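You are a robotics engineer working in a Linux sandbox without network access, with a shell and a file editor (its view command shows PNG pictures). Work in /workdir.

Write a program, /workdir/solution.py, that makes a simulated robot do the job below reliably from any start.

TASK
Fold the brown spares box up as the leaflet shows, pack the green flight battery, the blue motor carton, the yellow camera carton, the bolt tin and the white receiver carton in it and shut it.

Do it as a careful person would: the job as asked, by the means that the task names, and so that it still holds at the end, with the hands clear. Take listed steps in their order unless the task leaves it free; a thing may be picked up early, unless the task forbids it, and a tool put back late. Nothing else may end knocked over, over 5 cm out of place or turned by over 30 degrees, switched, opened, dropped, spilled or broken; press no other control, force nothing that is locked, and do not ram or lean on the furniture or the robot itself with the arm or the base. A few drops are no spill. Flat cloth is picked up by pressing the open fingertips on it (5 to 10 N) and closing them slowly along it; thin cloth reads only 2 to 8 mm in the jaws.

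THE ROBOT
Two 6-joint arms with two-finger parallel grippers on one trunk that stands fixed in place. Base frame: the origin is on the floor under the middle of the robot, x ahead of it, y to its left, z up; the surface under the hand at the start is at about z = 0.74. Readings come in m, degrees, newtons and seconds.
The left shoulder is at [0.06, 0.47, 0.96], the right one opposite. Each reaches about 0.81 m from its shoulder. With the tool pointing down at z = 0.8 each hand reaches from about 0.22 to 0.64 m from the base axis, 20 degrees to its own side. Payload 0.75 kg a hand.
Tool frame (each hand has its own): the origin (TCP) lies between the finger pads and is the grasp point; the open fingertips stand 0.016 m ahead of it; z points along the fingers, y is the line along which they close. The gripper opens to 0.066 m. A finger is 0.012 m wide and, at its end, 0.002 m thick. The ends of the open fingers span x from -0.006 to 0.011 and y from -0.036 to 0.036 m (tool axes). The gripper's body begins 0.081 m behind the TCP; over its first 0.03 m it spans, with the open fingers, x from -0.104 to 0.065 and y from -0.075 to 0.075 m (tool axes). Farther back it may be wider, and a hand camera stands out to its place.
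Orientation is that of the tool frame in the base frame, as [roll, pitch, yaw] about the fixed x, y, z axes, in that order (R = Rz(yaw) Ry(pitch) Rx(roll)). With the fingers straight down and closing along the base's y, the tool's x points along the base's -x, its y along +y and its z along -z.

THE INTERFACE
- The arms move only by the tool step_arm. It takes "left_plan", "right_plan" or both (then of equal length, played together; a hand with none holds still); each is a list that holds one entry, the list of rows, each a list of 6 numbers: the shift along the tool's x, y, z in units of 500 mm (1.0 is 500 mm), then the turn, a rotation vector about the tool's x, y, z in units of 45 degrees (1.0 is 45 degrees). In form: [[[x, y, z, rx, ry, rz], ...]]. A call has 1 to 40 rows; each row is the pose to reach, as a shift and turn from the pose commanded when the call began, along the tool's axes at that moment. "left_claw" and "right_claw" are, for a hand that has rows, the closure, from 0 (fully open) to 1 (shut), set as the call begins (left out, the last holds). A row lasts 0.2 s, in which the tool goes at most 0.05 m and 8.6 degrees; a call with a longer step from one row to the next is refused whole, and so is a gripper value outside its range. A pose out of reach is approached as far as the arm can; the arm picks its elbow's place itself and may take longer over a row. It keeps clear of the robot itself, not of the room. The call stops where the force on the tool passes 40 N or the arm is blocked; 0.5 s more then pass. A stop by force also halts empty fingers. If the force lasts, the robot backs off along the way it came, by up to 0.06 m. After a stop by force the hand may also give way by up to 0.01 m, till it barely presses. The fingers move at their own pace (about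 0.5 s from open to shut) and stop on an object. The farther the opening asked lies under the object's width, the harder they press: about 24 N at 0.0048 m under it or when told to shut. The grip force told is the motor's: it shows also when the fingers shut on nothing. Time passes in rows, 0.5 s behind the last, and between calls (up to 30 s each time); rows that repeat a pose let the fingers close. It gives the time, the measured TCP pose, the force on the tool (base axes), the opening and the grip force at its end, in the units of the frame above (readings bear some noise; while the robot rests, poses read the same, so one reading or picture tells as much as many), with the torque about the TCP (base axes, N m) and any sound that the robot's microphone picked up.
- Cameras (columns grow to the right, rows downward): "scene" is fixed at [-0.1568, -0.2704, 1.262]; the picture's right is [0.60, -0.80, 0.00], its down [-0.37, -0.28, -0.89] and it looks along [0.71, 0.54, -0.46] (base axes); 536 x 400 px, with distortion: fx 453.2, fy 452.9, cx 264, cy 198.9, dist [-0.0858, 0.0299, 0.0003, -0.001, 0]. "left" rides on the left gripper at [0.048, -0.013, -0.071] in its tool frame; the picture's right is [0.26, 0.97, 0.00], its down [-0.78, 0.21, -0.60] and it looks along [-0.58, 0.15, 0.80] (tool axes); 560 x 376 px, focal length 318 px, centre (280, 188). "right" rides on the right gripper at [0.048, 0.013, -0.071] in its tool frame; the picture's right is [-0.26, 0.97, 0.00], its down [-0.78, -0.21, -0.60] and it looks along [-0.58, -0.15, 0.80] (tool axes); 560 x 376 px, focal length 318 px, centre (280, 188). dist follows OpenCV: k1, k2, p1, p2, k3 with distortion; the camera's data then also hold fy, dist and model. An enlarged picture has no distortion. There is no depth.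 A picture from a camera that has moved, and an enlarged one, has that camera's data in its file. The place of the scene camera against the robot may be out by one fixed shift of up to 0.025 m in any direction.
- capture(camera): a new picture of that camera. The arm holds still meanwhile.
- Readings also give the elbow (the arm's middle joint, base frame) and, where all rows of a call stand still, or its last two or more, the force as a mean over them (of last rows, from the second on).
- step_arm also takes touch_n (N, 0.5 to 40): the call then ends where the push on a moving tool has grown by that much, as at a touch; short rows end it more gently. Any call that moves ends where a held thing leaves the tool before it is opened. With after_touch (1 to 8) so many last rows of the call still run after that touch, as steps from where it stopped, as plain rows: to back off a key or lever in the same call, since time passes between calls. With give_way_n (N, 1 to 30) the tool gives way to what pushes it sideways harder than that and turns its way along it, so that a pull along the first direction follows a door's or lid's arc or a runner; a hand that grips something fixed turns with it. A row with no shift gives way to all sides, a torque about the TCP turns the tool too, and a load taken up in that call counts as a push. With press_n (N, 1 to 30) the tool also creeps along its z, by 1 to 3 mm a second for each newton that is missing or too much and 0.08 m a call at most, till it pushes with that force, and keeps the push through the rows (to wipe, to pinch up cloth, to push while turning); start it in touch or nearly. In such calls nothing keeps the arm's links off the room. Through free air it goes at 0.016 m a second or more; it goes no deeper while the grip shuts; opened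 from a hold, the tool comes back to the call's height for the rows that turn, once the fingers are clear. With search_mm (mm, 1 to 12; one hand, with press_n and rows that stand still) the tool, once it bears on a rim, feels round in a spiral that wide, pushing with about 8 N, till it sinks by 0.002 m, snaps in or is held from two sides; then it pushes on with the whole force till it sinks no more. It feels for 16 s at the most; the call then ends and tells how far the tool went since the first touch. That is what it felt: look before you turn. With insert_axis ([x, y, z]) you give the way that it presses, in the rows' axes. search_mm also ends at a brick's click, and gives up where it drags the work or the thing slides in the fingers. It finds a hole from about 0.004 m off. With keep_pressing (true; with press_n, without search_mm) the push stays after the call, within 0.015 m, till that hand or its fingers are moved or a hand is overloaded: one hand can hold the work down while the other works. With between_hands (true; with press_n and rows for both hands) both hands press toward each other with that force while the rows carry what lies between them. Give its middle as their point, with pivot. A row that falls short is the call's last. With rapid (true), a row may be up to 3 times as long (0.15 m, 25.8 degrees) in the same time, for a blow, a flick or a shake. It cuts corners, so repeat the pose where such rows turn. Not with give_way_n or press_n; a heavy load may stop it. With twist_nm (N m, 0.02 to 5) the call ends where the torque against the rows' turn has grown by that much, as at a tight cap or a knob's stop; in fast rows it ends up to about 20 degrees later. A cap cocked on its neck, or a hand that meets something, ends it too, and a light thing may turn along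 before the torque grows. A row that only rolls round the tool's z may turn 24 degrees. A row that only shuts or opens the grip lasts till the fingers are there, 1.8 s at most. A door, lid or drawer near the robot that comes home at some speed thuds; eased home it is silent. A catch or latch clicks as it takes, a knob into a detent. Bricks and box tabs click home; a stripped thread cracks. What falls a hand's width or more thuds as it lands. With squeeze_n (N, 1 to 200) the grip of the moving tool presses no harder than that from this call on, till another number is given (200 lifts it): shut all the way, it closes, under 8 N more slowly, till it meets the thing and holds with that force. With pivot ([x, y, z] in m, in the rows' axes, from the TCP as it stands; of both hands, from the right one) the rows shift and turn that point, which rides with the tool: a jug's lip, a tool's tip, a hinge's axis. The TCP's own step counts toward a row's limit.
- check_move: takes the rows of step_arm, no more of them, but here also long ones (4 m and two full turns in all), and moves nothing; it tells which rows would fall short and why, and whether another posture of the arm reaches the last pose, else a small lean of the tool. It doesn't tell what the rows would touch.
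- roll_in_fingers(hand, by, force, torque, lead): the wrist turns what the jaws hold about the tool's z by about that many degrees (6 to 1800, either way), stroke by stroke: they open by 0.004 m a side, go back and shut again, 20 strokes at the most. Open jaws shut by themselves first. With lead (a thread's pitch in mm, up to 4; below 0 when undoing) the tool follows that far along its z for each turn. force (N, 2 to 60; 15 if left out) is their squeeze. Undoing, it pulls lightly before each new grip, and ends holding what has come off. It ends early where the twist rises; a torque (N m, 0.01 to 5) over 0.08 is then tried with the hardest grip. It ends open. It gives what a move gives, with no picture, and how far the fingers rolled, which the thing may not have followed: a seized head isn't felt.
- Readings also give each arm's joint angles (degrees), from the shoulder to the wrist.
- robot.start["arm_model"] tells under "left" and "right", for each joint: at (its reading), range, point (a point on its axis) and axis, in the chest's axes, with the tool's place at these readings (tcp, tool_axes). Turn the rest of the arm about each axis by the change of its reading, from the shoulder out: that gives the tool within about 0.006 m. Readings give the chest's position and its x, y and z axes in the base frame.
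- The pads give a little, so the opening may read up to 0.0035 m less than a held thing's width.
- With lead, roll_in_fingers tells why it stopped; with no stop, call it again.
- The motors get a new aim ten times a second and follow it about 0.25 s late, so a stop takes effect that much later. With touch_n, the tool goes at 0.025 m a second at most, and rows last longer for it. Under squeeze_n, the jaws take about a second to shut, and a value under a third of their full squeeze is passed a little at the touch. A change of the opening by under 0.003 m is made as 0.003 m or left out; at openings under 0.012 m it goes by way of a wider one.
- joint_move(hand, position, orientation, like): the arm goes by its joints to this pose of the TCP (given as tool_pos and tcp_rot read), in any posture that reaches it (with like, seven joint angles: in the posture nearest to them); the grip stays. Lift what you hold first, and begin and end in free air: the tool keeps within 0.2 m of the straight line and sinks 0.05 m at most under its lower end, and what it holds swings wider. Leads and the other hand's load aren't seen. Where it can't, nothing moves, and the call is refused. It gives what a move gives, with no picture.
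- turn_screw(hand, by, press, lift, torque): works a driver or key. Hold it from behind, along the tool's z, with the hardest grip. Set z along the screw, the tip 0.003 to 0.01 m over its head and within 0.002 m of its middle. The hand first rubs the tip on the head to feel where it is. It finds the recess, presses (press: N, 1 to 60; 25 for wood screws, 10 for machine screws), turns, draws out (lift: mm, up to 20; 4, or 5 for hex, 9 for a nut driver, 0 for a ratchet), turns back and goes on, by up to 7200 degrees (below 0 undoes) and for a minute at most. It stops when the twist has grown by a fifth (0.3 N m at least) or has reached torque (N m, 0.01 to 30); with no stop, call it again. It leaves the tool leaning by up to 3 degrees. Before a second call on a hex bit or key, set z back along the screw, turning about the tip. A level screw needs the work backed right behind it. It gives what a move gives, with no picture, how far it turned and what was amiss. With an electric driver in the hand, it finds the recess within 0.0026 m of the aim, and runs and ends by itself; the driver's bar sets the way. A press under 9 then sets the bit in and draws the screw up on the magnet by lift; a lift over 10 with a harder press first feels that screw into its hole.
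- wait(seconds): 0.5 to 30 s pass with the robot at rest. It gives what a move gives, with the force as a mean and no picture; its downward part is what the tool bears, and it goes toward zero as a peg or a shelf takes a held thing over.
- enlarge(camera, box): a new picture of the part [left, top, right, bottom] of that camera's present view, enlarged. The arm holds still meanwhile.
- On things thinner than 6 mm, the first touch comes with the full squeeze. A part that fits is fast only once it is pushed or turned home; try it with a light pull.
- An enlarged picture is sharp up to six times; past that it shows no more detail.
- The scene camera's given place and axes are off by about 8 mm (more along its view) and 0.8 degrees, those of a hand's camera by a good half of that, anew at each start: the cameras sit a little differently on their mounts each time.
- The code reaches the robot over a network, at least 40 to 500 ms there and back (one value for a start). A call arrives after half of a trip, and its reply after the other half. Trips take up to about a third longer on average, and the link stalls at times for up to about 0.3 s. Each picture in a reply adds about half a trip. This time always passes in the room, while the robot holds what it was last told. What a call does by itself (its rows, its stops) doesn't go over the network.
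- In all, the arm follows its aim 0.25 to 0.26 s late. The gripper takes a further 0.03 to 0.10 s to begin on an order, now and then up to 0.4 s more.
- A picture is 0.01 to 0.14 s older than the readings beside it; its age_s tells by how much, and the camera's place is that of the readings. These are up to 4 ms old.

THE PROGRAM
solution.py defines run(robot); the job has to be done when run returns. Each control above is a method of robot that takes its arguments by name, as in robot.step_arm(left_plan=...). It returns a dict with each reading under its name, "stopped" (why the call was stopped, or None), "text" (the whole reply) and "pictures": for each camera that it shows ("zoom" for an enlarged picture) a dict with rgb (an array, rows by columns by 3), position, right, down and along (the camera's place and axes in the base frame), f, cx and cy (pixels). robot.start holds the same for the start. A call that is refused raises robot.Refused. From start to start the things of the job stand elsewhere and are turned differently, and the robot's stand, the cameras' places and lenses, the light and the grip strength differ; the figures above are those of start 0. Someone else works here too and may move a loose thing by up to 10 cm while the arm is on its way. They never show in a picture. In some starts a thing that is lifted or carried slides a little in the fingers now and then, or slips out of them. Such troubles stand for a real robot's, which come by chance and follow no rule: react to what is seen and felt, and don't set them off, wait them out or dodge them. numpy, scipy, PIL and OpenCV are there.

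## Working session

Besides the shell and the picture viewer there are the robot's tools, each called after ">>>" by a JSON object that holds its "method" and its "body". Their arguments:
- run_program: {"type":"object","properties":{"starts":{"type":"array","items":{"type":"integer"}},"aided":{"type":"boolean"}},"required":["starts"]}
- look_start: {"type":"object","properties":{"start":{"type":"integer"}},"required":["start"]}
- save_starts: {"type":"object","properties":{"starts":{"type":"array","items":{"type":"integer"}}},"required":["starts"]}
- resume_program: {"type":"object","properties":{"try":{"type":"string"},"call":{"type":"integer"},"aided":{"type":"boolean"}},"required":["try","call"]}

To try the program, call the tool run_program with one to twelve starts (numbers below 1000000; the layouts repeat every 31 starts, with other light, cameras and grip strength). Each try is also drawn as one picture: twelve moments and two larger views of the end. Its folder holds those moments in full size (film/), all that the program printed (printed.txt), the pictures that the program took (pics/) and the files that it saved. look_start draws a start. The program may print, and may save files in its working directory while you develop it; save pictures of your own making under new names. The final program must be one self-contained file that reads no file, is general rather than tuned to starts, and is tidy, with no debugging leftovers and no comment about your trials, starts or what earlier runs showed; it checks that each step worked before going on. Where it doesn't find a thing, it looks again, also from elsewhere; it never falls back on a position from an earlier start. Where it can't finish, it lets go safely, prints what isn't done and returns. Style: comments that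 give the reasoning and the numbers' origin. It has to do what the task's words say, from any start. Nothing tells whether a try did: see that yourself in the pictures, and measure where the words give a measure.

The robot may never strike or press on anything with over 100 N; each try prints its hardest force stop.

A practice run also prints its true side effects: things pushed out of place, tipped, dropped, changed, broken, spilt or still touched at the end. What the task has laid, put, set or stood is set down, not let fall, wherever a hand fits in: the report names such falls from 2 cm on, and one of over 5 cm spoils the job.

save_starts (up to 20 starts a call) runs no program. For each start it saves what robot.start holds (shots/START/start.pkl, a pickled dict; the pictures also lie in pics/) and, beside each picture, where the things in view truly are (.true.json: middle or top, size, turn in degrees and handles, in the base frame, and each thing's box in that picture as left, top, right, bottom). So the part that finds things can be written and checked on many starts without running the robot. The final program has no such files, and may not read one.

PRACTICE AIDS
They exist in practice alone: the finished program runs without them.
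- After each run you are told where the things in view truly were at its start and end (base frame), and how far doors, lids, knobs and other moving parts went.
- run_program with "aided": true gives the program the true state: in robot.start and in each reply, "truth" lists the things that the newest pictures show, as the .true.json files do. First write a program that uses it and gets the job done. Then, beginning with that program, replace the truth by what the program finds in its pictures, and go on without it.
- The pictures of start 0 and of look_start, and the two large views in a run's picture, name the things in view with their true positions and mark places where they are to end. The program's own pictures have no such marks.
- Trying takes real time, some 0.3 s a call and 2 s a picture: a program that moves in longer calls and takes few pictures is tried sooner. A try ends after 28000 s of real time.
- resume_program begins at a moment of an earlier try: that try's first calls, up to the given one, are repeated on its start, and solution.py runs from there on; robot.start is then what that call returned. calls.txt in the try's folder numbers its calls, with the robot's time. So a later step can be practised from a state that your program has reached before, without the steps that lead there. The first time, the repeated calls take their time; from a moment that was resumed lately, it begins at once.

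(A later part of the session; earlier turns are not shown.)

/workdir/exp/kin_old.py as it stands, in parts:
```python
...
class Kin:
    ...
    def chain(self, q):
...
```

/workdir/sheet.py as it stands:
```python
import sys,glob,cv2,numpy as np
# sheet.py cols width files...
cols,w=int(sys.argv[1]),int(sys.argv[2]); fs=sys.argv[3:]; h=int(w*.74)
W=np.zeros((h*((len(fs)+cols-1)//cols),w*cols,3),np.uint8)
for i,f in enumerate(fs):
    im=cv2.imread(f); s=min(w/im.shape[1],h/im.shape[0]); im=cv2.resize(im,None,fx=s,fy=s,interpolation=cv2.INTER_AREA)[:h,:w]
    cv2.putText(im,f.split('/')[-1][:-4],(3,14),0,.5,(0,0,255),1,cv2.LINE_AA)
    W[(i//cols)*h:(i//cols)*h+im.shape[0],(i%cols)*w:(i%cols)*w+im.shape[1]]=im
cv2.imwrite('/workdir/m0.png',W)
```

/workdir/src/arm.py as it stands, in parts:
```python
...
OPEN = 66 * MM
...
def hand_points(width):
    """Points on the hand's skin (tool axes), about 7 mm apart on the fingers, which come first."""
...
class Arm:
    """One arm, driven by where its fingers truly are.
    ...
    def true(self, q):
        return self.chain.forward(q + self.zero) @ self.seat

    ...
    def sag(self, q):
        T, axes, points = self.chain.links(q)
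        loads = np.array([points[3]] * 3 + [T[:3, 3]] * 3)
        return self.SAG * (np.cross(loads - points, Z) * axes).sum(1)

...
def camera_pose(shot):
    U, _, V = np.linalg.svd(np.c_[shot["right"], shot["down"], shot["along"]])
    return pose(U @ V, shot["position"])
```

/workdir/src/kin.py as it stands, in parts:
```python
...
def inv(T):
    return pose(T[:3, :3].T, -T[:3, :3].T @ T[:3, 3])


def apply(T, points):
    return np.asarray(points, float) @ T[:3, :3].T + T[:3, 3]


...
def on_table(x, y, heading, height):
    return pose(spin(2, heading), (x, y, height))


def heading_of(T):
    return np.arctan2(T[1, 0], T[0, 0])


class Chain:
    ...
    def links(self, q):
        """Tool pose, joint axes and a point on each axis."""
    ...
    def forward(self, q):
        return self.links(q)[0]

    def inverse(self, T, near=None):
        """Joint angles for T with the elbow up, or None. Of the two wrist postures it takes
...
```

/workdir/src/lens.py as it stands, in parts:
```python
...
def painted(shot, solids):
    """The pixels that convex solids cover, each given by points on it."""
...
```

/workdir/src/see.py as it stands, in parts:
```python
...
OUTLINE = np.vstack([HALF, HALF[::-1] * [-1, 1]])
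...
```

View /workdir/m0.png

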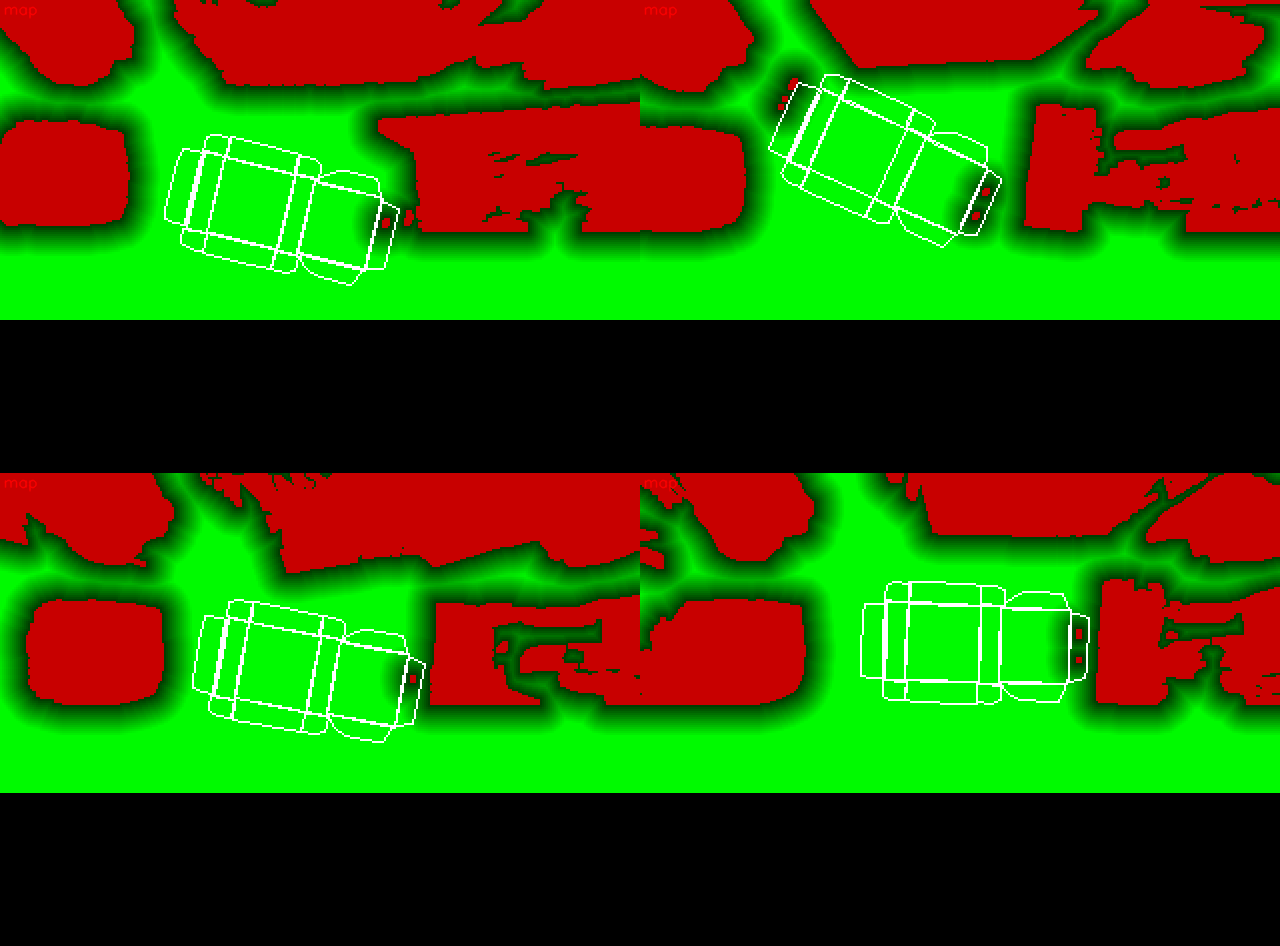

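```bash
cd /workdir && for e in 26 27 28 29 30 31 32 33 34 35 36; do echo "#### e$e"; cat exp/e$e.py; done | cut -c1-260; cat exp/off.py exp/o1.py
```

```text
#### e26
from dev import *
def run(robot):
    rig,x=restore(robot,'/workdir/runs/039_start6/ck_r.pkl'); CUR['corr']=x['corr']; rig.scene=x['scene']; L,R=rig.arms; CUR['ops']=1
    crease_it(rig,'right side',51.5,85,168)
    crease_it(rig,'left side',51.5,85,168)
    rig.swing(L,PARK); checkpoint('s',rig,**x)
#### e27
from dev import *
def run(robot):
    rig,x=restore(robot,'/workdir/runs/046_start6/ck_s.pkl'); CUR['corr']=x['corr']; rig.scene=x['scene']; L,R=rig.arms
    rig.call('capture',camera='scene')
    pin(rig,R,apply(box_true(rig).place,[0,.335,.002]))
    for name in ('right front ear','left front ear'):
        CUR['name']=name; rig.swing(L,PARK); rig.call('capture',camera='scene')
        fold_ear(rig,L,box_true(rig),name,150); rig.call('capture',camera='scene'); trail(rig,name)
    unpin(rig,R); checkpoint('e',rig,**x)
    crease_it(rig,'inner wall',54,52,135); checkpoint('i',rig,**x)
    rig.call('capture',camera='scene'); pin(rig,R,apply(box_true(rig).place,[0,.335,.002])); rig.call('capture',camera='scene'); rig.look(L)
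    raise_front(rig,L,box_true(rig)); report(rig,'raised',pic=True); checkpoint('u',rig,**x)
    roll_over(rig,L,box_true(rig)); report(rig,'rolled',pic=True); checkpoint('f',rig,**x); snap(rig,'end',box_true(rig).place[:3,3]+[0,.09,.03],45)
#### e28
from dev import *
def run(robot):
    rig,x=restore(robot,'/workdir/runs/047_start6/ck_e.pkl'); CUR['corr']=x['corr']; rig.scene=x['scene']; L,R=rig.arms
    crease_it(rig,'inner wall',54,55,135); checkpoint('i',rig,**x)
    rig.call('capture',camera='scene'); pin(rig,R,apply(box_true(rig).place,[0,.335,.002])); rig.call('capture',camera='scene'); rig.look(L)
    raise_front(rig,L,box_true(rig)); report(rig,'raised',pic=True); checkpoint('u',rig,**x)
    roll_over(rig,L,box_true(rig)); report(rig,'rolled',pic=True); checkpoint('f',rig,**x); snap(rig,'end',box_true(rig).place[:3,3]+[0,.09,.03],45)
#### e29
from dev import *
def run(robot):
    rig,x=restore(robot,'/workdir/runs/048_start6/ck_u.pkl'); CUR['corr']=x['corr']; rig.scene=x['scene']; arm,R=rig.arms
    rig.call('capture',camera='scene'); box=box_true(rig)
    st, _ = best_stance([arm], box.crease("front wall"), [(1, 70, 36, -38, 48), (1, 2, 36, -38, 48), (1, 2, 22, 0, 10)], leans=(0, 10, -10))
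    rig.swing(arm, arm.solve(st.at(st.OUTER, 85, 80, -38, 48)), width=48 * MM)
    rig.move(arm, st.at(st.OUTER, 70, 36, -38, 48), step=0.015, rest=0)
    rig.move(arm, st.at(st.OUTER, -2, 36, -38, 48), step=0.008, about=st.tip(1, 48))
    def go(x,z,roll,w,sq,wm=None,step=.004):
        wm=wm or max(w,9)
        rig.move(arm, st.at(st.OUTER, x, z, roll, wm), step=step, about=st.tip(1, wm), width=w * MM, squeeze_n=sq, loaded=True)
        note(rig, arm, f"z {z} r {roll} in {st.where(-1)} out {st.where(1)} g {rig.robot.last['left_grip_force']}")
    for k in ((-1,28, -33, 38, 7), (-1,20, -24, 31, 7), (-1,19, -10, 21, 7), (-1,22, 0, 20, 7), (0,24, 3, 29, 200), (1,12, 5, 29, 200)): go(*k)
    checkpoint('g',rig,st=(st.frame,st.flip,st.lean),**x)
    go(1,12,5,0,200,22)
    go(1,11,-4,0,200,18)
    go(1,10,-12,0,200,16)
    go(1,11,0,0,200,12)
    go(1,10,-10,0,200,10)
    go(1,11,2,0,200,10)
    snap(rig, 'sq', box.place[:3, 3] + [0, .09, .03], 45)
    rig.grip(arm, 30 * MM, rows=2, squeeze_n=200)
    note(rig, arm, "open")
    rig.move(arm, st.at(st.MIDDLE, -3, 90, 0, 24), step=0.015)
    report(rig,'rolled',pic=True); checkpoint('f',rig,**x); snap(rig,'end',box_true(rig).place[:3,3]+[0,.09,.03],45)
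#### e30
from dev import *
def run(robot):
    rig,x=restore(robot,'/workdir/runs/053_start6/ck_g.pkl'); CUR['corr']=x['corr']; rig.scene=x['scene']; arm,R=rig.arms
    rig.call('capture',camera='scene'); box=box_true(rig); st=Stance(arm,*x.pop('st'))
    def go(x,z,roll,w,sq,wm=None,step=.004):
        wm=wm or max(w,9)
        rig.move(arm, st.at(st.OUTER, x, z, roll, wm), step=step, about=st.tip(1, wm), width=w * MM, squeeze_n=sq, loaded=True)
        note(rig, arm, f"z {z} r {roll} in {st.where(-1)} out {st.where(1)} g {rig.robot.last['left_grip_force']}")
    go(1.5,12,2,35,200)
    go(1.5,3.5,2,35,200)
    snap(rig, 'low', box.place[:3, 3] + [0, .09, .03], 45)
    go(1.5,3,2,0,200,24)
    go(1.5,3,0,0,200,18)
    snap(rig, 'sq', box.place[:3, 3] + [0, .09, .03], 45)
    go(1.5,2,-6,0,200,14)
    go(1.5,3,2,0,200,10)
    snap(rig, 'sq', box.place[:3, 3] + [0, .09, .03], 45)
    rig.grip(arm, 30 * MM, rows=2, squeeze_n=200)
    note(rig, arm, "open")
    rig.move(arm, st.at(st.MIDDLE, -3, 90, 0, 24), step=0.015)
    report(rig,'rolled',pic=True); checkpoint('f',rig,**x); snap(rig,'end',box_true(rig).place[:3,3]+[0,.09,.03],45)
#### e31
from dev import *
def run(robot):
    rig,x=restore(robot,'/workdir/runs/054_start6/ck_f.pkl'); CUR['corr']=x['corr']; rig.scene=x['scene']; L,R=rig.arms
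    rig.call('capture',camera='scene')
    for n in ('right back ear','left back ear'):
        fold_ear(rig,L,box_true(rig),n,160); rig.move(L,shifted(L.goal,Z*.03)); rig.look(L); report(rig,n)
    unpin(rig,R); rig.swing(R,PARK); report(rig,'ears',pic=True); checkpoint('b',rig,**x)
    crease_it(rig,'lid flap',44,96,175,leans=(0,10,-10,20,-20,30,-30)); checkpoint('fl',rig,**x)
    crease_it(rig,'right lid wing',43,45,136); checkpoint('w1',rig,**x)
    crease_it(rig,'left lid wing',43,45,136,leans=(0,10,-10,20,-20)); report(rig,'wings',pic=True); checkpoint('w2',rig,**x)
    snap(rig,'end',box_true(rig).place[:3,3]+[0,-.1,.03],130)
#### e32
from dev import *
def run(robot):
    rig,x=restore(robot,'/workdir/runs/055_start6/ck_w1.pkl'); CUR['corr']=x['corr']; rig.scene=x['scene']; L,R=rig.arms
    rig.call('capture',camera='scene')
    st=take_front(rig,L,box_true(rig),on_table(.41,.44,np.pi,.74)); note(rig,L,'dragged'); let_go(rig,st); report(rig,'moved',pic=True)
    crease_it(rig,'right lid wing',43,80,160); checkpoint('w1',rig,**x)
    crease_it(rig,'left lid wing',43,80,160,leans=(0,10,-10,20,-20)); report(rig,'wings',pic=True); checkpoint('w2',rig,**x)
    snap(rig,'end',box_true(rig).place[:3,3]+[0,-.1,.03],130)
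#### e33
from dev import *
def run(robot):
    rig,x=restore(robot,'/workdir/runs/056_start6/ck_w2.pkl'); CUR['corr']=x['corr']; rig.scene=x['scene']; L,R=rig.arms
    rig.call('capture',camera='scene')
    raise_back(rig,L,box_true(rig)); report(rig,'raised',pic=True); checkpoint('k',rig,**x)
    snap(rig,'end',box_true(rig).place[:3,3]+[0,-.1,.03],130)
#### e34
from dev import *
def run(robot):
    rig,x=restore(robot,'/workdir/runs/057_start6/ck_k.pkl'); CUR['corr']=x['corr']; rig.scene=x['scene']; L,R=rig.arms
    rig.call('capture',camera='scene'); rig.look(R); tz=(CUR['corr']@on_table(.4,0,0,.74))[2,3]
    for name,(size,spot) in GOODS.items():
        box=box_true(rig); it=item_true(name); others=[item_true(n) for n in GOODS if n!=name]+panel_blocks(box); rnd=name=='bolt tin'
        goal=box.place@on_table(spot[0]*MM,spot[1]*MM,np.pi/2*(name[0]=='w'),CARD)
        G=grips(it.size,rnd); a=[grip_ease(R,g,it.place,others,tz,.02) for g in G]; c=[grip_ease(L,g,goal,others,tz,.012) for g in G]
        best=None
        for yaw in range(0,360,30):
            mid=on_table(.35,.01,np.radians(yaw),tz)
            i=max((min(a[k],grip_ease(R,g,mid,others,tz,.012)),k) for k,g in enumerate(G) if a[k]>max(a)-6)
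            j=max((min(c[k],grip_ease(L,g,mid,others,tz,.02)),k) for k,g in enumerate(G) if c[k]>max(c)-6)
            s=min(i[0],j[0])+.1*(i[0]+j[0])
            if best is None or s>best[0]: best=(s,mid,G[i[1]],G[j[1]],yaw,i[0],j[0])
        s,mid,gr,gl,*info=best; say(name,info,gr.turn,gr.lean,gl.turn,gl.lean)
        pick(rig,R,gr,it.place,tz+.055); put(rig,R,gr,mid,tz+.055); rig.swing(R,PARK)
        rig.call('capture',camera='scene'); irep(rig,name)
        now=item_true(name).place
        if rnd: now=pose(mid[:3,:3],now[:3,3])
        pick(rig,L,gl,now,tz+.16); put(rig,L,gl,goal,tz+.17); rig.look(L); irep(rig,name); 
    checkpoint('p',rig,**x); rig.swing(L,PARK); snap(rig,'end',box_true(rig).place[:3,3]+[0,-.1,.03],130)
#### e35
from dev import *
def run(robot):
    rig,x=restore(robot,'/workdir/runs/059_start6/ck_p.pkl'); CUR['corr']=x['corr']; rig.scene=x['scene']; L,R=rig.arms
    rig.call('capture',camera='scene'); box=box_true(rig); fr=box.crease('front wall')
    keys=sweep_keys(box,Stance(L,fr,1,0),90)
    st,e=best_stance([L],fr,keys,leans=(0,10,-10)); say(e,st.flip,st.lean)
    rig.swing(L,L.solve(st.at(*keys[0])),width=OPEN); rig.move(L,st.at(*keys[1]),step=.02); rig.call('capture',camera='scene')
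    for i,k in enumerate(keys[2:]):
        rig.move(L,st.at(*k),step=.012,rest=0); note(rig,L,f'{i}')
        if i in (9,11,14): snap(rig,'c',box.place[:3,3]+[0,0,.06],90)
    rig.move(L,shifted(L.goal,Z*.02),shifted(L.goal,Z*.17),step=.02); report(rig,'closed',pic=True); snap(rig,'end',box.place[:3,3]+[0,0,.06],90)
#### e36
from dev import *
def run(robot):
    rig,x=restore(robot,'/workdir/runs/055_start6/ck_b.pkl'); CUR['corr']=x['corr']; rig.scene=x['scene']; L,R=rig.arms
    rig.call('capture',camera='scene')
    for A in (R,):
      for y in (0.1,0.0,-0.1,-.2):
        for lean,az in ((0,0),(40,0),(40,50),(40,90)):
            out=rot(Z,az)@X; res=[]
            for xx in (.40,.36,.32,.28,.24,.20):
                T=tool(TIP,np.array([xx,y,.755]),rot(np.cross(out,Z),lean)@-Z,np.cross(Z,out)); q=A.solve(T)
                if A.margin(q)<0: res.append('x'); continue
                D=inv(A.command)@A.chain.forward(q)
                r=robot.check_move(right_plan=[[np.r_[D[:3,3]/.5,np.degrees(rotvec(D[:3,:3]))/45].tolist()]]); rig.robot.n+=1
                res.append('B' if 'body' in r['text'] else 'o' if 'short' in r['text'] else '.')
                if 'shown' not in CUR and 'body' in r['text']: CUR['shown']=1; say({k:v for k,v in r.items() if k!='pictures'})
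            say(y,lean,az,''.join(res))
    st=take_front(rig,L,box_true(rig),on_table(.41,.44,np.pi,.74)); let_go(rig,st); report(rig,'moved',pic=True)
    crease_it(rig,'right lid wing',43,80,160)
    crease_it(rig,'left lid wing',43,80,160,leans=(0,10,-10,20,-20)); checkpoint('w2',rig,**x)
    crease_it(rig,'lid flap',44,35,175,leans=(0,10,-10,20,-20,30,-30)); checkpoint('fl',rig,**x)
    rig.call('capture',camera='scene'); raise_back(rig,L,box_true(rig)); report(rig,'raised',pic=True); checkpoint('k',rig,**x)
    rig.look(R); tz=(CUR['corr']@on_table(.4,0,0,.74))[2,3]
    for name,(size,spot) in GOODS.items():
        box=box_true(rig); it=item_true(name); others=[item_true(n) for n in GOODS if n!=name]+panel_blocks(box); rnd=name=='bolt tin'
        goal=box.place@on_table(spot[0]*MM,spot[1]*MM,np.pi/2*(name[0]=='w'),CARD)
        G=grips(it.size,rnd); a=[grip_ease(R,g,it.place,others,tz,.02) for g in G]; c=[grip_ease(L,g,goal,others,tz,.012) for g in G]
        best=None
        for yaw in range(0,360,30):
            mid=on_table(.37,.01,np.radians(yaw),tz)
            i=max((min(a[k],grip_ease(R,g,mid,others,tz,.012))-30*(apply(mid@g.pose,-Z*.2)[0]<.3),k) for k,g in enumerate(G) if a[k]>max(a)-6)
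            j=max((min(c[k],grip_ease(L,g,mid,others,tz,.02)),k) for k,g in enumerate(G) if c[k]>max(c)-6)
            s=min(i[0],j[0])+.1*(i[0]+j[0])
            if best is None or s>best[0]: best=(s,mid,G[i[1]],G[j[1]],yaw,i[0],j[0])
        s,mid,gr,gl,*info=best
        pick(rig,R,gr,shifted(it.place,Z*.003),tz+.055); put(rig,R,gr,shifted(mid,Z*.003),tz+.055); rig.swing(R,PARK)
        for _ in range(3):
            rig.call('capture',camera='scene'); now=item_true(name).place
            if rnd: now=pose(mid[:3,:3],now[:3,3])
            pick(rig,L,gl,now,tz+.18)
            if L.width>.02: break
        put(rig,L,gl,goal,tz+.18); rig.look(L); irep(rig,name)
    checkpoint('p',rig,**x)
# offline helpers
import sys,json,pickle,glob
sys.path[:0]=['/workdir/src']
from survey import *
from fold import *
np.set_printoptions(precision=1,suppress=True,linewidth=200)
def load_shot(png):
    s=json.load(open(png.replace('.png','.json'))); s['rgb']=cv2.imread(png)[:,:,::-1].copy(); return s
def load_arms(path):
    d=pickle.load(open(path,'rb')); out=[]
    for v in d['arms']:
        a=Arm.__new__(Arm); a.__dict__=dict(v); a.chain=Chain.__new__(Chain); a.chain.__dict__=v['chain']; out.append(a)
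    return out,d['extra']
def posed(arm,s):
    s['q']=arm.chain.inverse(camera_pose(s)@inv(arm.told_mount)); s['pose']=arm.true(s['q'])@arm.mount; return s
from off import *
def truth(n):
    T={}
    for f in glob.glob(f'/workdir/shots/{n}/pics/*.true.json'):
        d=json.load(open(f)); d=d['things'] if isinstance(d,dict) else d
        for t in d: T[t['name']]=t
    return T
def col(s,P):
    uv=pixels(s,apply(inv(camera_pose(s)),P)); ok=in_view(s,uv); c=np.median(sample(s['rgb'],uv[ok][None])[0].astype(float),0); S=c.sum()
    return S,(c[0]-c[2])/(S+60),(c[0]-2*c[1]+c[2])/(S+60)
if __name__=='__main__':
  for n in range(0,31,3):
    s=pickle.load(open(f'/workdir/shots/{n}/start.pkl','rb'))['pictures']['scene']; T=truth(n); b=T['brown spares box']; B=on_table(*b['centre'][:2],np.radians(b['yaw']),.74)
    g=np.random.default_rng(0).uniform(-1,1,(300,3))*[1,1,0]
    out=[col(s,apply(B,g*[.07,.2,0]+[0,.08,0])),col(s,apply(B,g*[.02,.15,0]+[-.19,.08,0]))]
    print(n,' | '.join('%.0f %.3f %.3f'%o for o in out))
  st=pickle.load(open('/workdir/shots/6/start.pkl','rb')); L,R=Arm('left',st),Arm('right',st)
  KEYS=[(-1,-10,0,0,66),(-1,-10,0,44,50),(-1,-10,60,0,66),(-1,-45,0,0,66)]
  def earease(arm,box,name):
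    side=PANELS[name].parent; sx,sy=np.sign(PANELS[name].crease[:2,3])
    def poses(flip,lean):
        at=lambda ear,h=130: holding(box.bent({name:ear,side:86}),name,(sx*h,sy*128),(-sx,0),flip,lean)
        return [at(0,175)]+[at(a) for a in np.linspace(0,160,6)]
    return max(ease(arm,poses(f,a))-abs(a)/5 for f in (1,-1) for a in (0,10,-10,20,-20))
  for x,yaw in ((.42,180),(.44,170),(.42,190),(.46,160)):
    print(x,yaw)
    for y in (.14,.2,.26,.32,.38,.44):
        box=Box(on_table(x,y,np.radians(yaw),.74)); r=[]
        for name,pl in (('left side',(0,40,-40)),('right side',(0,)),('inner wall',(0,)),('left lid wing',(0,25,-25)),('right lid wing',(0,25,-25)),('lid flap',(0,40,-40))):
            r.append('%s %3.0f/%3.0f'%(''.join(w[0] for w in name.split()),*[best_stance([A],box.crease(name),KEYS,places=pl,leans=(0,10,-10,20,-20))[1] for A in (L,R)]))
        for name in ('left front ear','right front ear','left back ear','right back ear'): r.append('%s %3.0f'%(''.join(w[0] for w in name.split()),earease(L,box,name)))
        print('  ',y,'  '.join(r).replace('-180',' x '))
```

View /workdir/start0/pics/000_scene.png

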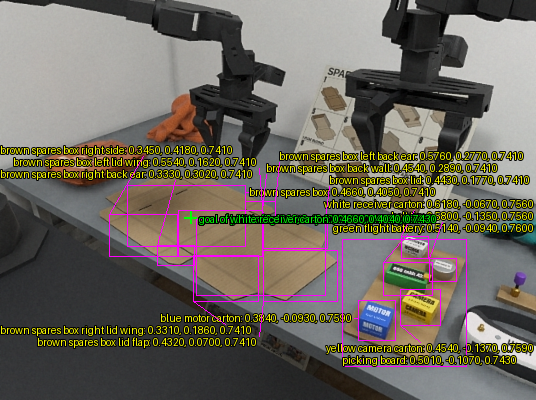

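```bash
cd /workdir && cat > exp/o3.py <<'E'
import sys,pickle
sys.path[:0]=['/workdir/src']
from survey import *
np.set_printoptions(precision=2,suppress=True,linewidth=200)
for n in (1,20,24,26):
    st=pickle.load(open(f'shots/{n}/start.pkl','rb')); D=pickle.load(open(f'runs/068_start{n}/fr.pkl','rb'))
    for side in ('left','right'):
        A=Arm(side,st); d=[r for r in D if r[0]==side and r[1] is not None]
        print(n,side,len(d))
        E=np.array([np.degrees(r[1]-r[2]) for r in d]); S=np.array([r[4] for r in d]); G=np.array([A.sag(r[2])/np.maximum(A.SAG,1e-9) for r in d]); M=np.array([np.degrees(r[3]-r[5]) for r in d])
        rr=np.array([np.hypot(*(A.chain.links(r[2])[2][3]-A.chain.shoulder)[:2]) for r in d])
        res=np.array([np.degrees(r[3]-r[2]) for r in d]); pe=np.array([(A.chain.forward(r[2])-A.chain.forward(r[3]))[:3,3]*1000 for r in d])
        out=[]
        for j in range(6):
            F=np.c_[S[:,j]*((0.33+1.8*rr) if j==1 else 1),G[:,j]]; c=np.linalg.lstsq(F,E[:,j],rcond=None)[0]
            out.append('f%.2f g%.1f (%.2f>%.2f)'%(c[0],c[1],res[:,j].std(),(E[:,j]-F@c).std()))
        print('  ',' | '.join(out)); print('   pos err rms',np.sqrt((pe**2).mean(0)),'max',np.abs(pe).max(0))
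        if n==20 and side=='right':
            for k in range(len(d)): print('      ',k,'moved',M[k,:3],'slack',S[k,:3],'E',E[k,:3],'lever',G[k,1].round(2),'pe',pe[k].round(1))
E
python3 exp/o3.py
```

```text
1 left 29
   f0.08 g0.0 (0.14>0.11) | f0.91 g2.9 (0.27>0.16) | f0.34 g1.3 (0.29>0.27) | f-0.02 g2.6 (0.39>0.38) | f0.10 g2.1 (0.27>0.26) | f0.23 g0.0 (0.45>0.44)
   pos err rms [0.6 0.5 2.1] max [1.56 1.29 3.22]
1 right 29
   f0.15 g0.0 (0.08>0.08) | f1.05 g2.9 (0.14>0.12) | f0.34 g1.6 (0.24>0.23) | f0.10 g3.0 (0.16>0.15) | f0.17 g0.6 (0.20>0.19) | f0.22 g0.0 (0.26>0.24)
   pos err rms [0.99 0.72 1.57] max [2.09 1.48 2.53]
20 left 29
   f0.13 g0.0 (0.10>0.10) | f0.90 g2.9 (0.30>0.19) | f0.28 g1.5 (0.36>0.33) | f-0.02 g6.1 (0.21>0.16) | f0.15 g0.3 (0.26>0.26) | f0.20 g0.0 (0.29>0.28)
   pos err rms [0.9  0.92 2.12] max [2.52 2.91 4.38]
20 right 29
   f0.13 g0.0 (0.11>0.11) | f1.02 g3.2 (0.19>0.14) | f0.33 g0.6 (0.26>0.23) | f0.02 g3.8 (0.16>0.14) | f0.15 g2.4 (0.16>0.16) | f0.06 g0.0 (0.26>0.26)
   pos err rms [1.34 0.85 1.85] max [2.72 1.78 3.94]
       0 moved [44.05 37.71 -4.21] slack [ 1.  1. -1.] E [ 0.2  -0.13 -1.09] lever -0.52 pe [-0.1 -0.3 -1.7]
       1 moved [  5.08  -4.04 -20.56] slack [ 1. -1. -1.] E [ 0.27 -3.07 -0.16] lever -0.52 pe [2.3 1.3 2.1]
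       2 moved [ 23.    18.99 -15.84] slack [ 1.  1. -1.] E [ 0.03 -0.58 -0.59] lever -0.58 pe [-1.5  1.5 -3.4]
       3 moved [ -3.57 -44.45  70.09] slack [-1. -1.  1.] E [-0.18 -2.18 -0.02] lever -0.39 pe [-0.4  1.   0.1]
       4 moved [-20.54  -1.25   4.45] slack [-1. -1.  1.] E [-0.13 -2.14  0.3 ] lever -0.37 pe [1.2 0.8 1.7]
       5 moved [-19.8  40.2 -57.6] slack [-1.  1. -1.] E [-0.24 -0.63 -0.19] lever -0.56 pe [ 1.   0.6 -2.2]
       6 moved [ 16.83 -22.97  43.36] slack [ 1. -1.  1.] E [ 0.31 -2.83  0.48] lever -0.45 pe [ 1.5  0.8 -0.1]
       7 moved [-45.02 -26.29 -16.56] slack [-1. -1. -1.] E [-0.16 -2.   -0.86] lever -0.35 pe [ 0.9 -0.   0.7]
       8 moved [ 7.58 -1.32 48.76] slack [ 1. -1.  1.] E [ 0.13 -1.61  0.06] lever -0.31 pe [0.6 0.8 1.4]
       9 moved [-0.03  6.27  4.25] slack [0.69 1.   1.  ] E [0.01 0.06 0.21] lever -0.31 pe [0.5 0.5 0.4]
       10 moved [-0.1   0.79  0.57] slack [-0.33  1.    1.  ] E [-0.15  0.14  0.01] lever -0.31 pe [-0.3  0.3  0. ]
       11 moved [-0.1  -3.45 -1.89] slack [-1. -1. -1.] E [ 0.01 -1.88 -0.49] lever -0.31 pe [ 1.9 -0.3  1.1]
       12 moved [  2.78  22.69 -39.7 ] slack [ 1.  1. -1.] E [ 0.07 -0.27 -0.76] lever -0.46 pe [ 0.5  0.3 -1.3]
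       13 moved [-0.09  3.64  4.08] slack [0.06 1.   1.  ] E [ 0.08 -0.2   0.06] lever -0.46 pe [ 0.6  0.3 -1.1]
       14 moved [0.07 0.34 0.47] slack [0.73 1.   1.  ] E [ 0.09 -0.21 -0.  ] lever -0.46 pe [ 0.1 -0.7 -1.5]
       15 moved [-0.03 -2.45 -1.68] slack [ 0.43 -1.   -1.  ] E [ 0.04 -2.54 -0.32] lever -0.46 pe [2.1 0.8 2.7]
       16 moved [ 30.39   9.87 -22.51] slack [ 1.  1. -1.] E [-0.11 -0.33 -0.98] lever -0.52 pe [-2.2  1.8 -2.7]
       17 moved [-0.27  2.69  4.54] slack [-1.  1.  1.] E [-0.27 -0.45  0.17] lever -0.52 pe [-0.9  1.1 -2.4]
       18 moved [-0.11  0.04  0.66] slack [-1.  1.  1.] E [-0.21 -0.42  0.21] lever -0.52 pe [ 0.3  0.7 -2. ]
       19 moved [-0.05 -2.15 -1.7 ] slack [-1. -1. -1.] E [-0.09 -3.19 -0.1 ] lever -0.52 pe [1.9 0.9 0.8]
       20 moved [14.23 -0.01 -3.09] slack [ 1.  1. -1.] E [ 0.06 -0.56 -0.48] lever -0.53 pe [-0.1  1.6 -2.3]
       21 moved [-0.1   2.69  4.59] slack [0.02 1.   1.  ] E [-0.1  -0.44  0.23] lever -0.53 pe [-0.6  0.9 -2.3]
       22 moved [-0.1   0.08  0.67] slack [-0.97  1.    1.  ] E [ 0.1  -0.36  0.19] lever -0.53 pe [ 1.8  0.3 -1.4]
       23 moved [ 0.26 -2.19 -1.48] slack [ 1. -1. -1.] E [ 0.34 -3.08 -0.42] lever -0.53 pe [2.1 0.9 0.6]
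       24 moved [-26.55  -3.29  -0.61] slack [-1. -1. -1.] E [-0.14 -2.85 -0.21] lever -0.52 pe [2.7 0.8 3.9]
       25 moved [0.02 3.16 4.91] slack [-0.82  1.    1.  ] E [-0.06 -0.22  0.04] lever -0.52 pe [ 0.6 -0.5 -1. ]
       26 moved [0.07 0.29 0.48] slack [-0.12  1.    1.  ] E [ 0.   -0.49  0.29] lever -0.52 pe [ 0.6 -0.3 -2.4]
       27 moved [ 0.02 -2.33 -1.42] slack [ 0.1 -1.  -1. ] E [ 0.05 -2.88 -0.58] lever -0.52 pe [1.9 1.1 1.6]
       28 moved [-27.81 -38.7    6.65] slack [-1. -1.  1.] E [-0.12 -1.99  0.07] lever -0.35 pe [ 0.8 -0.6  1.1]
24 left 29
   f0.09 g0.0 (0.19>0.18) | f0.99 g2.9 (0.26>0.22) | f0.31 g1.3 (0.39>0.37) | f0.04 g2.0 (0.16>0.15) | f0.16 g2.5 (0.24>0.24) | f0.21 g0.0 (0.32>0.31)
   pos err rms [1.18 1.22 1.8 ] max [2.63 3.81 3.05]
24 right 29
   f0.15 g0.0 (0.11>0.11) | f0.97 g2.8 (0.30>0.26) | f0.43 g2.1 (0.47>0.47) | f0.16 g1.6 (0.18>0.18) | f0.16 g0.5 (0.23>0.25) | f0.10 g0.0 (0.24>0.24)
   pos err rms [1.21 0.92 2.45] max [3.64 2.28 5.4 ]
26 left 25
   f0.15 g0.0 (0.14>0.13) | f0.90 g2.9 (0.32>0.24) | f0.35 g1.2 (0.38>0.37) | f0.15 g0.9 (0.28>0.28) | f0.09 g2.1 (0.23>0.22) | f0.07 g0.0 (0.29>0.28)
   pos err rms [1.17 1.07 1.86] max [3.37 2.13 4.32]
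26 right 29
   f0.13 g0.0 (0.18>0.18) | f1.01 g2.7 (0.33>0.32) | f0.64 g1.6 (0.62>0.59) | f0.10 g5.1 (0.24>0.21) | f0.25 g-1.5 (0.44>0.37) | f0.20 g0.0 (0.32>0.31)
   pos err rms [1.18 1.07 1.71] max [2.63 2.9  3.37]
```

```bash
cd /workdir && for n in 1 20 24 26; do cat runs/068_start$n/log.txt | sed 's/np.float64//g; s/  */ /g' | cut -c1-200 | tail -5; done; cat exp/rectall.py; ls runs/068_start1 runs/068_start1/pics | head -40
```

```text
track [0.4 0.9 0. ]
20.0 180
z [0.3 0.4 0.9]
dragged [ 0.1 -4.7 1.2]
from [391.4 273.1] 166.0 off [0.8 1.1] -8.8 err [1.9 2.3 0. ] 207.5
track [ 0.2 -0.1 0. ]
20.0 180
z [-0.5 0.1 0.8]
dragged [0.5 0.7 1.1]
from [528.7 355.7] 155.0 off [-20.1 2.7] -11.5 err [1.7 1. 0. ] 210.2
track [-1. 1.2 0. ]
20.0 180
z [-1.1 0.7 -0.5]
dragged [-2.1 -0.8 -0.4]
from [413. 207.1] 170.0 off [ 0.6 10.8] -10.5 err [ 0.4 -0.7 0. ] 206.6
track [ 1. -1.1 0. ]
16.002036597251312 0
z [-1.3 0.8 1.5]
dragged [2.1 0.6 1.8]
from [476.1 140.7] 178.0 off [-7.2 1.4] 1.7 err [ 0. -1.8 0. ] 188.4
from off import *
def rect(s,z=0.74,res=.004):
    xs=np.arange(.9,.1,-res); ys=np.arange(.95,-.6,-res)
    P=np.stack(np.broadcast_arrays(xs[:,None],ys[None,:],z),-1); c=apply(inv(camera_pose(s)),P); uv=pixels(s,c)
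    im=sample(s['rgb'],uv); im[~in_view(s,uv,0)|(c[...,2]<.05)]=0
    for y in np.arange(-.4,.9,.2): im[::4,int((.95-y)/res)]=(255,0,0) if abs(y)>.01 else (0,0,255)
    for x in (.3,.5,.7): im[int((.9-x)/res),::4]=(255,0,0)
    return im
if __name__=='__main__':
    ims=[]
    for n in map(int,sys.argv[1:]):
        s=pickle.load(open(f'/workdir/shots/{n}/start.pkl','rb'))['pictures']['scene']; im=rect(s).copy(); cv2.putText(im,str(n),(3,16),0,.6,(255,255,0),2); ims.append(im)
    cv2.imwrite('/workdir/m0.png',np.vstack([np.hstack(ims[i:i+4]) for i in range(0,len(ims),4)])[:,:,::-1])
runs/068_start1:
calls.txt
ck_cal.pkl
film
film.png
fr.pkl
log.txt
map.png
pics
printed.txt
solution.py

runs/068_start1/pics:
000_left.json
000_left.png
000_right.json
000_right.png
000_scene.json
000_scene.png
003_scene.json
003_scene.png
006_left.json
006_left.png
008_left.json
008_left.png
011_left.json
011_left.png
014_left.json
014_left.png
017_left.json
017_left.png
020_left.json
020_left.png
023_left.json
023_left.png
027_right.json
027_right.png
029_right.json
029_right.png
032_right.json
```

```bash
cd /workdir && cat > exp/off.py <<'E'
# offline helpers
import sys,json,pickle,glob
sys.path[:0]=['/workdir/src']
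from survey import *
np.set_printoptions(precision=1,suppress=True,linewidth=200)
def load_shot(png):
    s=json.load(open(png.replace('.png','.json'))); s['rgb']=cv2.imread(png)[:,:,::-1].copy(); return s
def posed(arm,s):
    s['q']=arm.chain.inverse(camera_pose(s)@inv(arm.told_mount)); s['pose']=arm.true(s['q'])@arm.mount
    points=hand_points(OPEN); s['open']=np.ones(s['rgb'].shape[:2],np.uint8)
    s['open']-=cv2.dilate(painted(s,[apply(arm.true(s['q']),points[(k*points[:,1]>0)&(points[:,2]>-.06)]) for k in (-1,1)]),np.ones((13,13))); return s
def truth(n):
    T={}
    for f in glob.glob(f'/workdir/shots/{n}/pics/*.true.json'):
        d=json.load(open(f)); d=d['things'] if isinstance(d,dict) else d
        for t in d: T[t['name']]=t
    return T
def start(n): return pickle.load(open(f'/workdir/shots/{n}/start.pkl','rb'))
def place(n): b=truth(n)['brown spares box']; return on_table(*b['centre'][:2],np.radians(b['yaw']),.74)
def load_ck(path):
    import __main__
    for c in (Bench,Rig,Arm,Chain,Ground,Box,Block): setattr(__main__,c.__name__,c)
    return pickle.load(open(path,'rb'))
E
cd exp; python3 - <<'E'
from off import *
r=[]
for n in range(31):
    B=place(n); P=apply(B,np.pad(OUTLINE,((0,0),(0,1)))); s=apply(B,[[.148,0,0],[-.148,0,0]])
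    r.append((n,B[0,3],B[1,3],np.degrees(heading_of(B))%360,P[:,0].min(),s[:,0].min(),P[:,0].max()))
for x in sorted(r,key=lambda r:r[5]): print('%d: %.2f %.2f %.0f minx %.3f side %.3f max %.2f'%x,end=' | ')
E
python3 rectall.py 1 7 9 13 24 28 0 15
```

```text
9: 0.38 0.36 179 minx 0.225 side 0.227 max 0.52 | 1: 0.39 0.28 167 minx 0.189 side 0.242 max 0.56 | 18: 0.39 0.26 165 minx 0.182 side 0.245 max 0.56 | 28: 0.40 0.27 179 minx 0.250 side 0.252 max 0.55 | 21: 0.39 0.30 200 minx 0.212 side 0.254 max 0.62 | 25: 0.41 0.26 177 minx 0.258 side 0.262 max 0.56 | 24: 0.41 0.20 169 minx 0.227 side 0.270 max 0.58 | 7: 0.41 0.15 338 minx 0.231 side 0.277 max 0.65 | 19: 0.43 0.19 171 minx 0.250 side 0.283 max 0.59 | 14: 0.41 0.40 149 minx 0.144 side 0.284 max 0.60 | 8: 0.43 0.31 189 minx 0.268 side 0.286 max 0.61 | 4: 0.43 0.40 187 minx 0.272 side 0.286 max 0.60 | 2: 0.44 0.28 181 minx 0.287 side 0.289 max 0.59 | 27: 0.43 0.43 163 minx 0.217 side 0.290 max 0.61 | 30: 0.44 0.28 178 minx 0.289 side 0.292 max 0.59 | 12: 0.45 0.23 173 minx 0.275 side 0.298 max 0.61 | 11: 0.44 0.31 162 minx 0.222 side 0.300 max 0.62 | 6: 0.45 0.38 167 minx 0.257 side 0.310 max 0.63 | 23: 0.46 0.27 164 minx 0.244 side 0.313 max 0.63 | 17: 0.46 0.20 182 minx 0.310 side 0.313 max 0.61 | 0: 0.47 0.41 174 minx 0.301 side 0.319 max 0.62 | 26: 0.47 0.14 178 minx 0.318 side 0.321 max 0.62 | 22: 0.47 0.22 185 minx 0.312 side 0.322 max 0.63 | 10: 0.48 0.26 171 minx 0.301 side 0.334 max 0.64 | 3: 0.49 0.25 178 minx 0.339 side 0.342 max 0.64 | 5: 0.49 0.33 165 minx 0.280 side 0.343 max 0.66 | 15: 0.50 0.29 169 minx 0.310 side 0.353 max 0.67 | 29: 0.51 0.37 174 minx 0.348 side 0.366 max 0.67 | 16: 0.52 0.23 178 minx 0.372 side 0.375 max 0.67 | 13: 0.51 0.32 156 minx 0.269 side 0.377 max 0.70 | 20: 0.53 0.35 155 minx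 0.282 side 0.394 max 0.71 | 
```

View /workdir/m0.png

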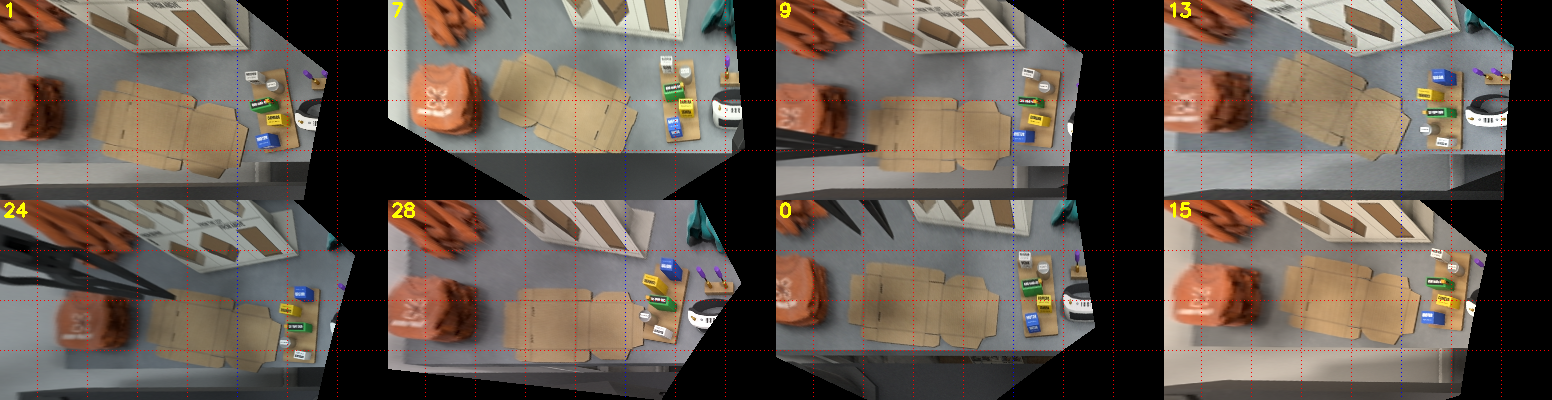

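```bash
cd /workdir && python3 sheet.py 3 560 shots/0/pics/000_right.png shots/13/pics/000_right.png shots/24/pics/000_right.png shots/9/pics/000_right.png shots/20/pics/000_right.png shots/28/pics/000_right.png; cd exp; python3 - <<'E'
from off import *
T=truth(0)
for k,v in T.items():
    if 'spares' not in k: print(v)
B=None
for n in range(0,31):
    T=truth(n); b=T.get('picking board')
    if not b: print(n,'no board'); continue
    B=on_table(*b['centre'][:2],np.radians(b['yaw']),.74)
    if n<6: print(n,b['yaw'],b.get('size'),[(k.split()[0],(apply(inv(B),v['centre'])*1000).round().tolist(),round((v['yaw']-b['yaw'])%180),np.multiply(v['size'],1000).round().tolist()) for k,v in T.items() if any(w in k for w in ('carton','tin','battery')) and 'goal' not in k])
E
```

```text
{'name': 'green flight battery', 'centre': [0.514, -0.094, 0.76], 'size': [0.075, 0.034, 0.029], 'yaw': -82.0, 'tilt': 0, 'foot_top_z': [0.746, 0.775]}
{'name': 'blue motor carton', 'centre': [0.384, -0.093, 0.759], 'size': [0.044, 0.044, 0.027], 'yaw': -81.0, 'tilt': 0, 'foot_top_z': [0.746, 0.773]}
{'name': 'yellow camera carton', 'centre': [0.454, -0.137, 0.759], 'size': [0.05, 0.036, 0.026], 'yaw': -90.0, 'tilt': 0, 'foot_top_z': [0.746, 0.772]}
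{'name': 'bolt tin', 'centre': [0.58, -0.135, 0.756], 'size': [0.045, 0.044, 0.02], 'yaw': -85.0, 'tilt': 0, 'foot_top_z': [0.746, 0.766]}
{'name': 'white receiver carton', 'centre': [0.618, -0.067, 0.756], 'size': [0.042, 0.03, 0.02], 'yaw': -91.0, 'tilt': 0, 'foot_top_z': [0.746, 0.766]}
{'name': 'picking board', 'centre': [0.501, -0.107, 0.743], 'size': [0.13, 0.3, 0.006], 'yaw': -85.0, 'tilt': 0, 'foot_top_z': [0.74, 0.746], 'box': [0, 97, 7, 112]}
0 -85.0 [0.13, 0.3, 0.006] [('green', [-12.0, 14.0, 20.0], 3, [75.0, 34.0, 29.0]), ('blue', [-24.0, -115.0, 19.0], 4, [44.0, 44.0, 27.0]), ('yellow', [26.0, -49.0, 19.0], 175, [50.0, 36.0, 26.0]), ('bolt', [35.0, 76.0, 16.0], 0, [45.0, 44.0, 20.0]), ('white', [-30.0, 120.0, 16.0], 174, [42.0, 30.0, 20.0])]
1 -80.0 [0.13, 0.3, 0.006] [('green', [-13.0, 14.0, 20.0], 3, [75.0, 34.0, 29.0]), ('blue', [-23.0, -116.0, 19.0], 4, [44.0, 44.0, 27.0]), ('yellow', [27.0, -49.0, 19.0], 175, [50.0, 36.0, 26.0]), ('bolt', [34.0, 76.0, 16.0], 0, [45.0, 44.0, 20.0]), ('white', [-31.0, 120.0, 16.0], 174, [42.0, 30.0, 20.0])]
2 -86.0 [0.13, 0.3, 0.006] [('green', [-12.0, 15.0, 20.0], 3, [75.0, 34.0, 29.0]), ('blue', [-24.0, -116.0, 19.0], 4, [44.0, 44.0, 27.0]), ('yellow', [27.0, -50.0, 19.0], 175, [50.0, 36.0, 26.0]), ('bolt', [34.0, 76.0, 16.0], 0, [45.0, 44.0, 20.0]), ('white', [-29.0, 120.0, 16.0], 174, [42.0, 30.0, 20.0])]
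3 no board
4 -94.0 [0.13, 0.3, 0.006] [('green', [-12.0, 14.0, 20.0], 3, [75.0, 34.0, 29.0]), ('blue', [-24.0, -116.0, 19.0], 4, [44.0, 44.0, 27.0]), ('yellow', [26.0, -50.0, 19.0], 175, [50.0, 36.0, 26.0]), ('bolt', [35.0, 76.0, 16.0], 0, [45.0, 44.0, 20.0]), ('white', [-29.0, 120.0, 16.0], 174, [42.0, 30.0, 20.0])]
5 -89.0 [0.13, 0.3, 0.006] [('green', [-12.0, 14.0, 20.0], 3, [75.0, 34.0, 29.0]), ('blue', [-24.0, -116.0, 19.0], 4, [44.0, 44.0, 27.0]), ('yellow', [26.0, -49.0, 19.0], 175, [50.0, 36.0, 26.0]), ('bolt', [34.0, 76.0, 16.0], 0, [45.0, 44.0, 20.0]), ('white', [-29.0, 121.0, 16.0], 174, [42.0, 30.0, 20.0])]
11 no board
14 no board
```

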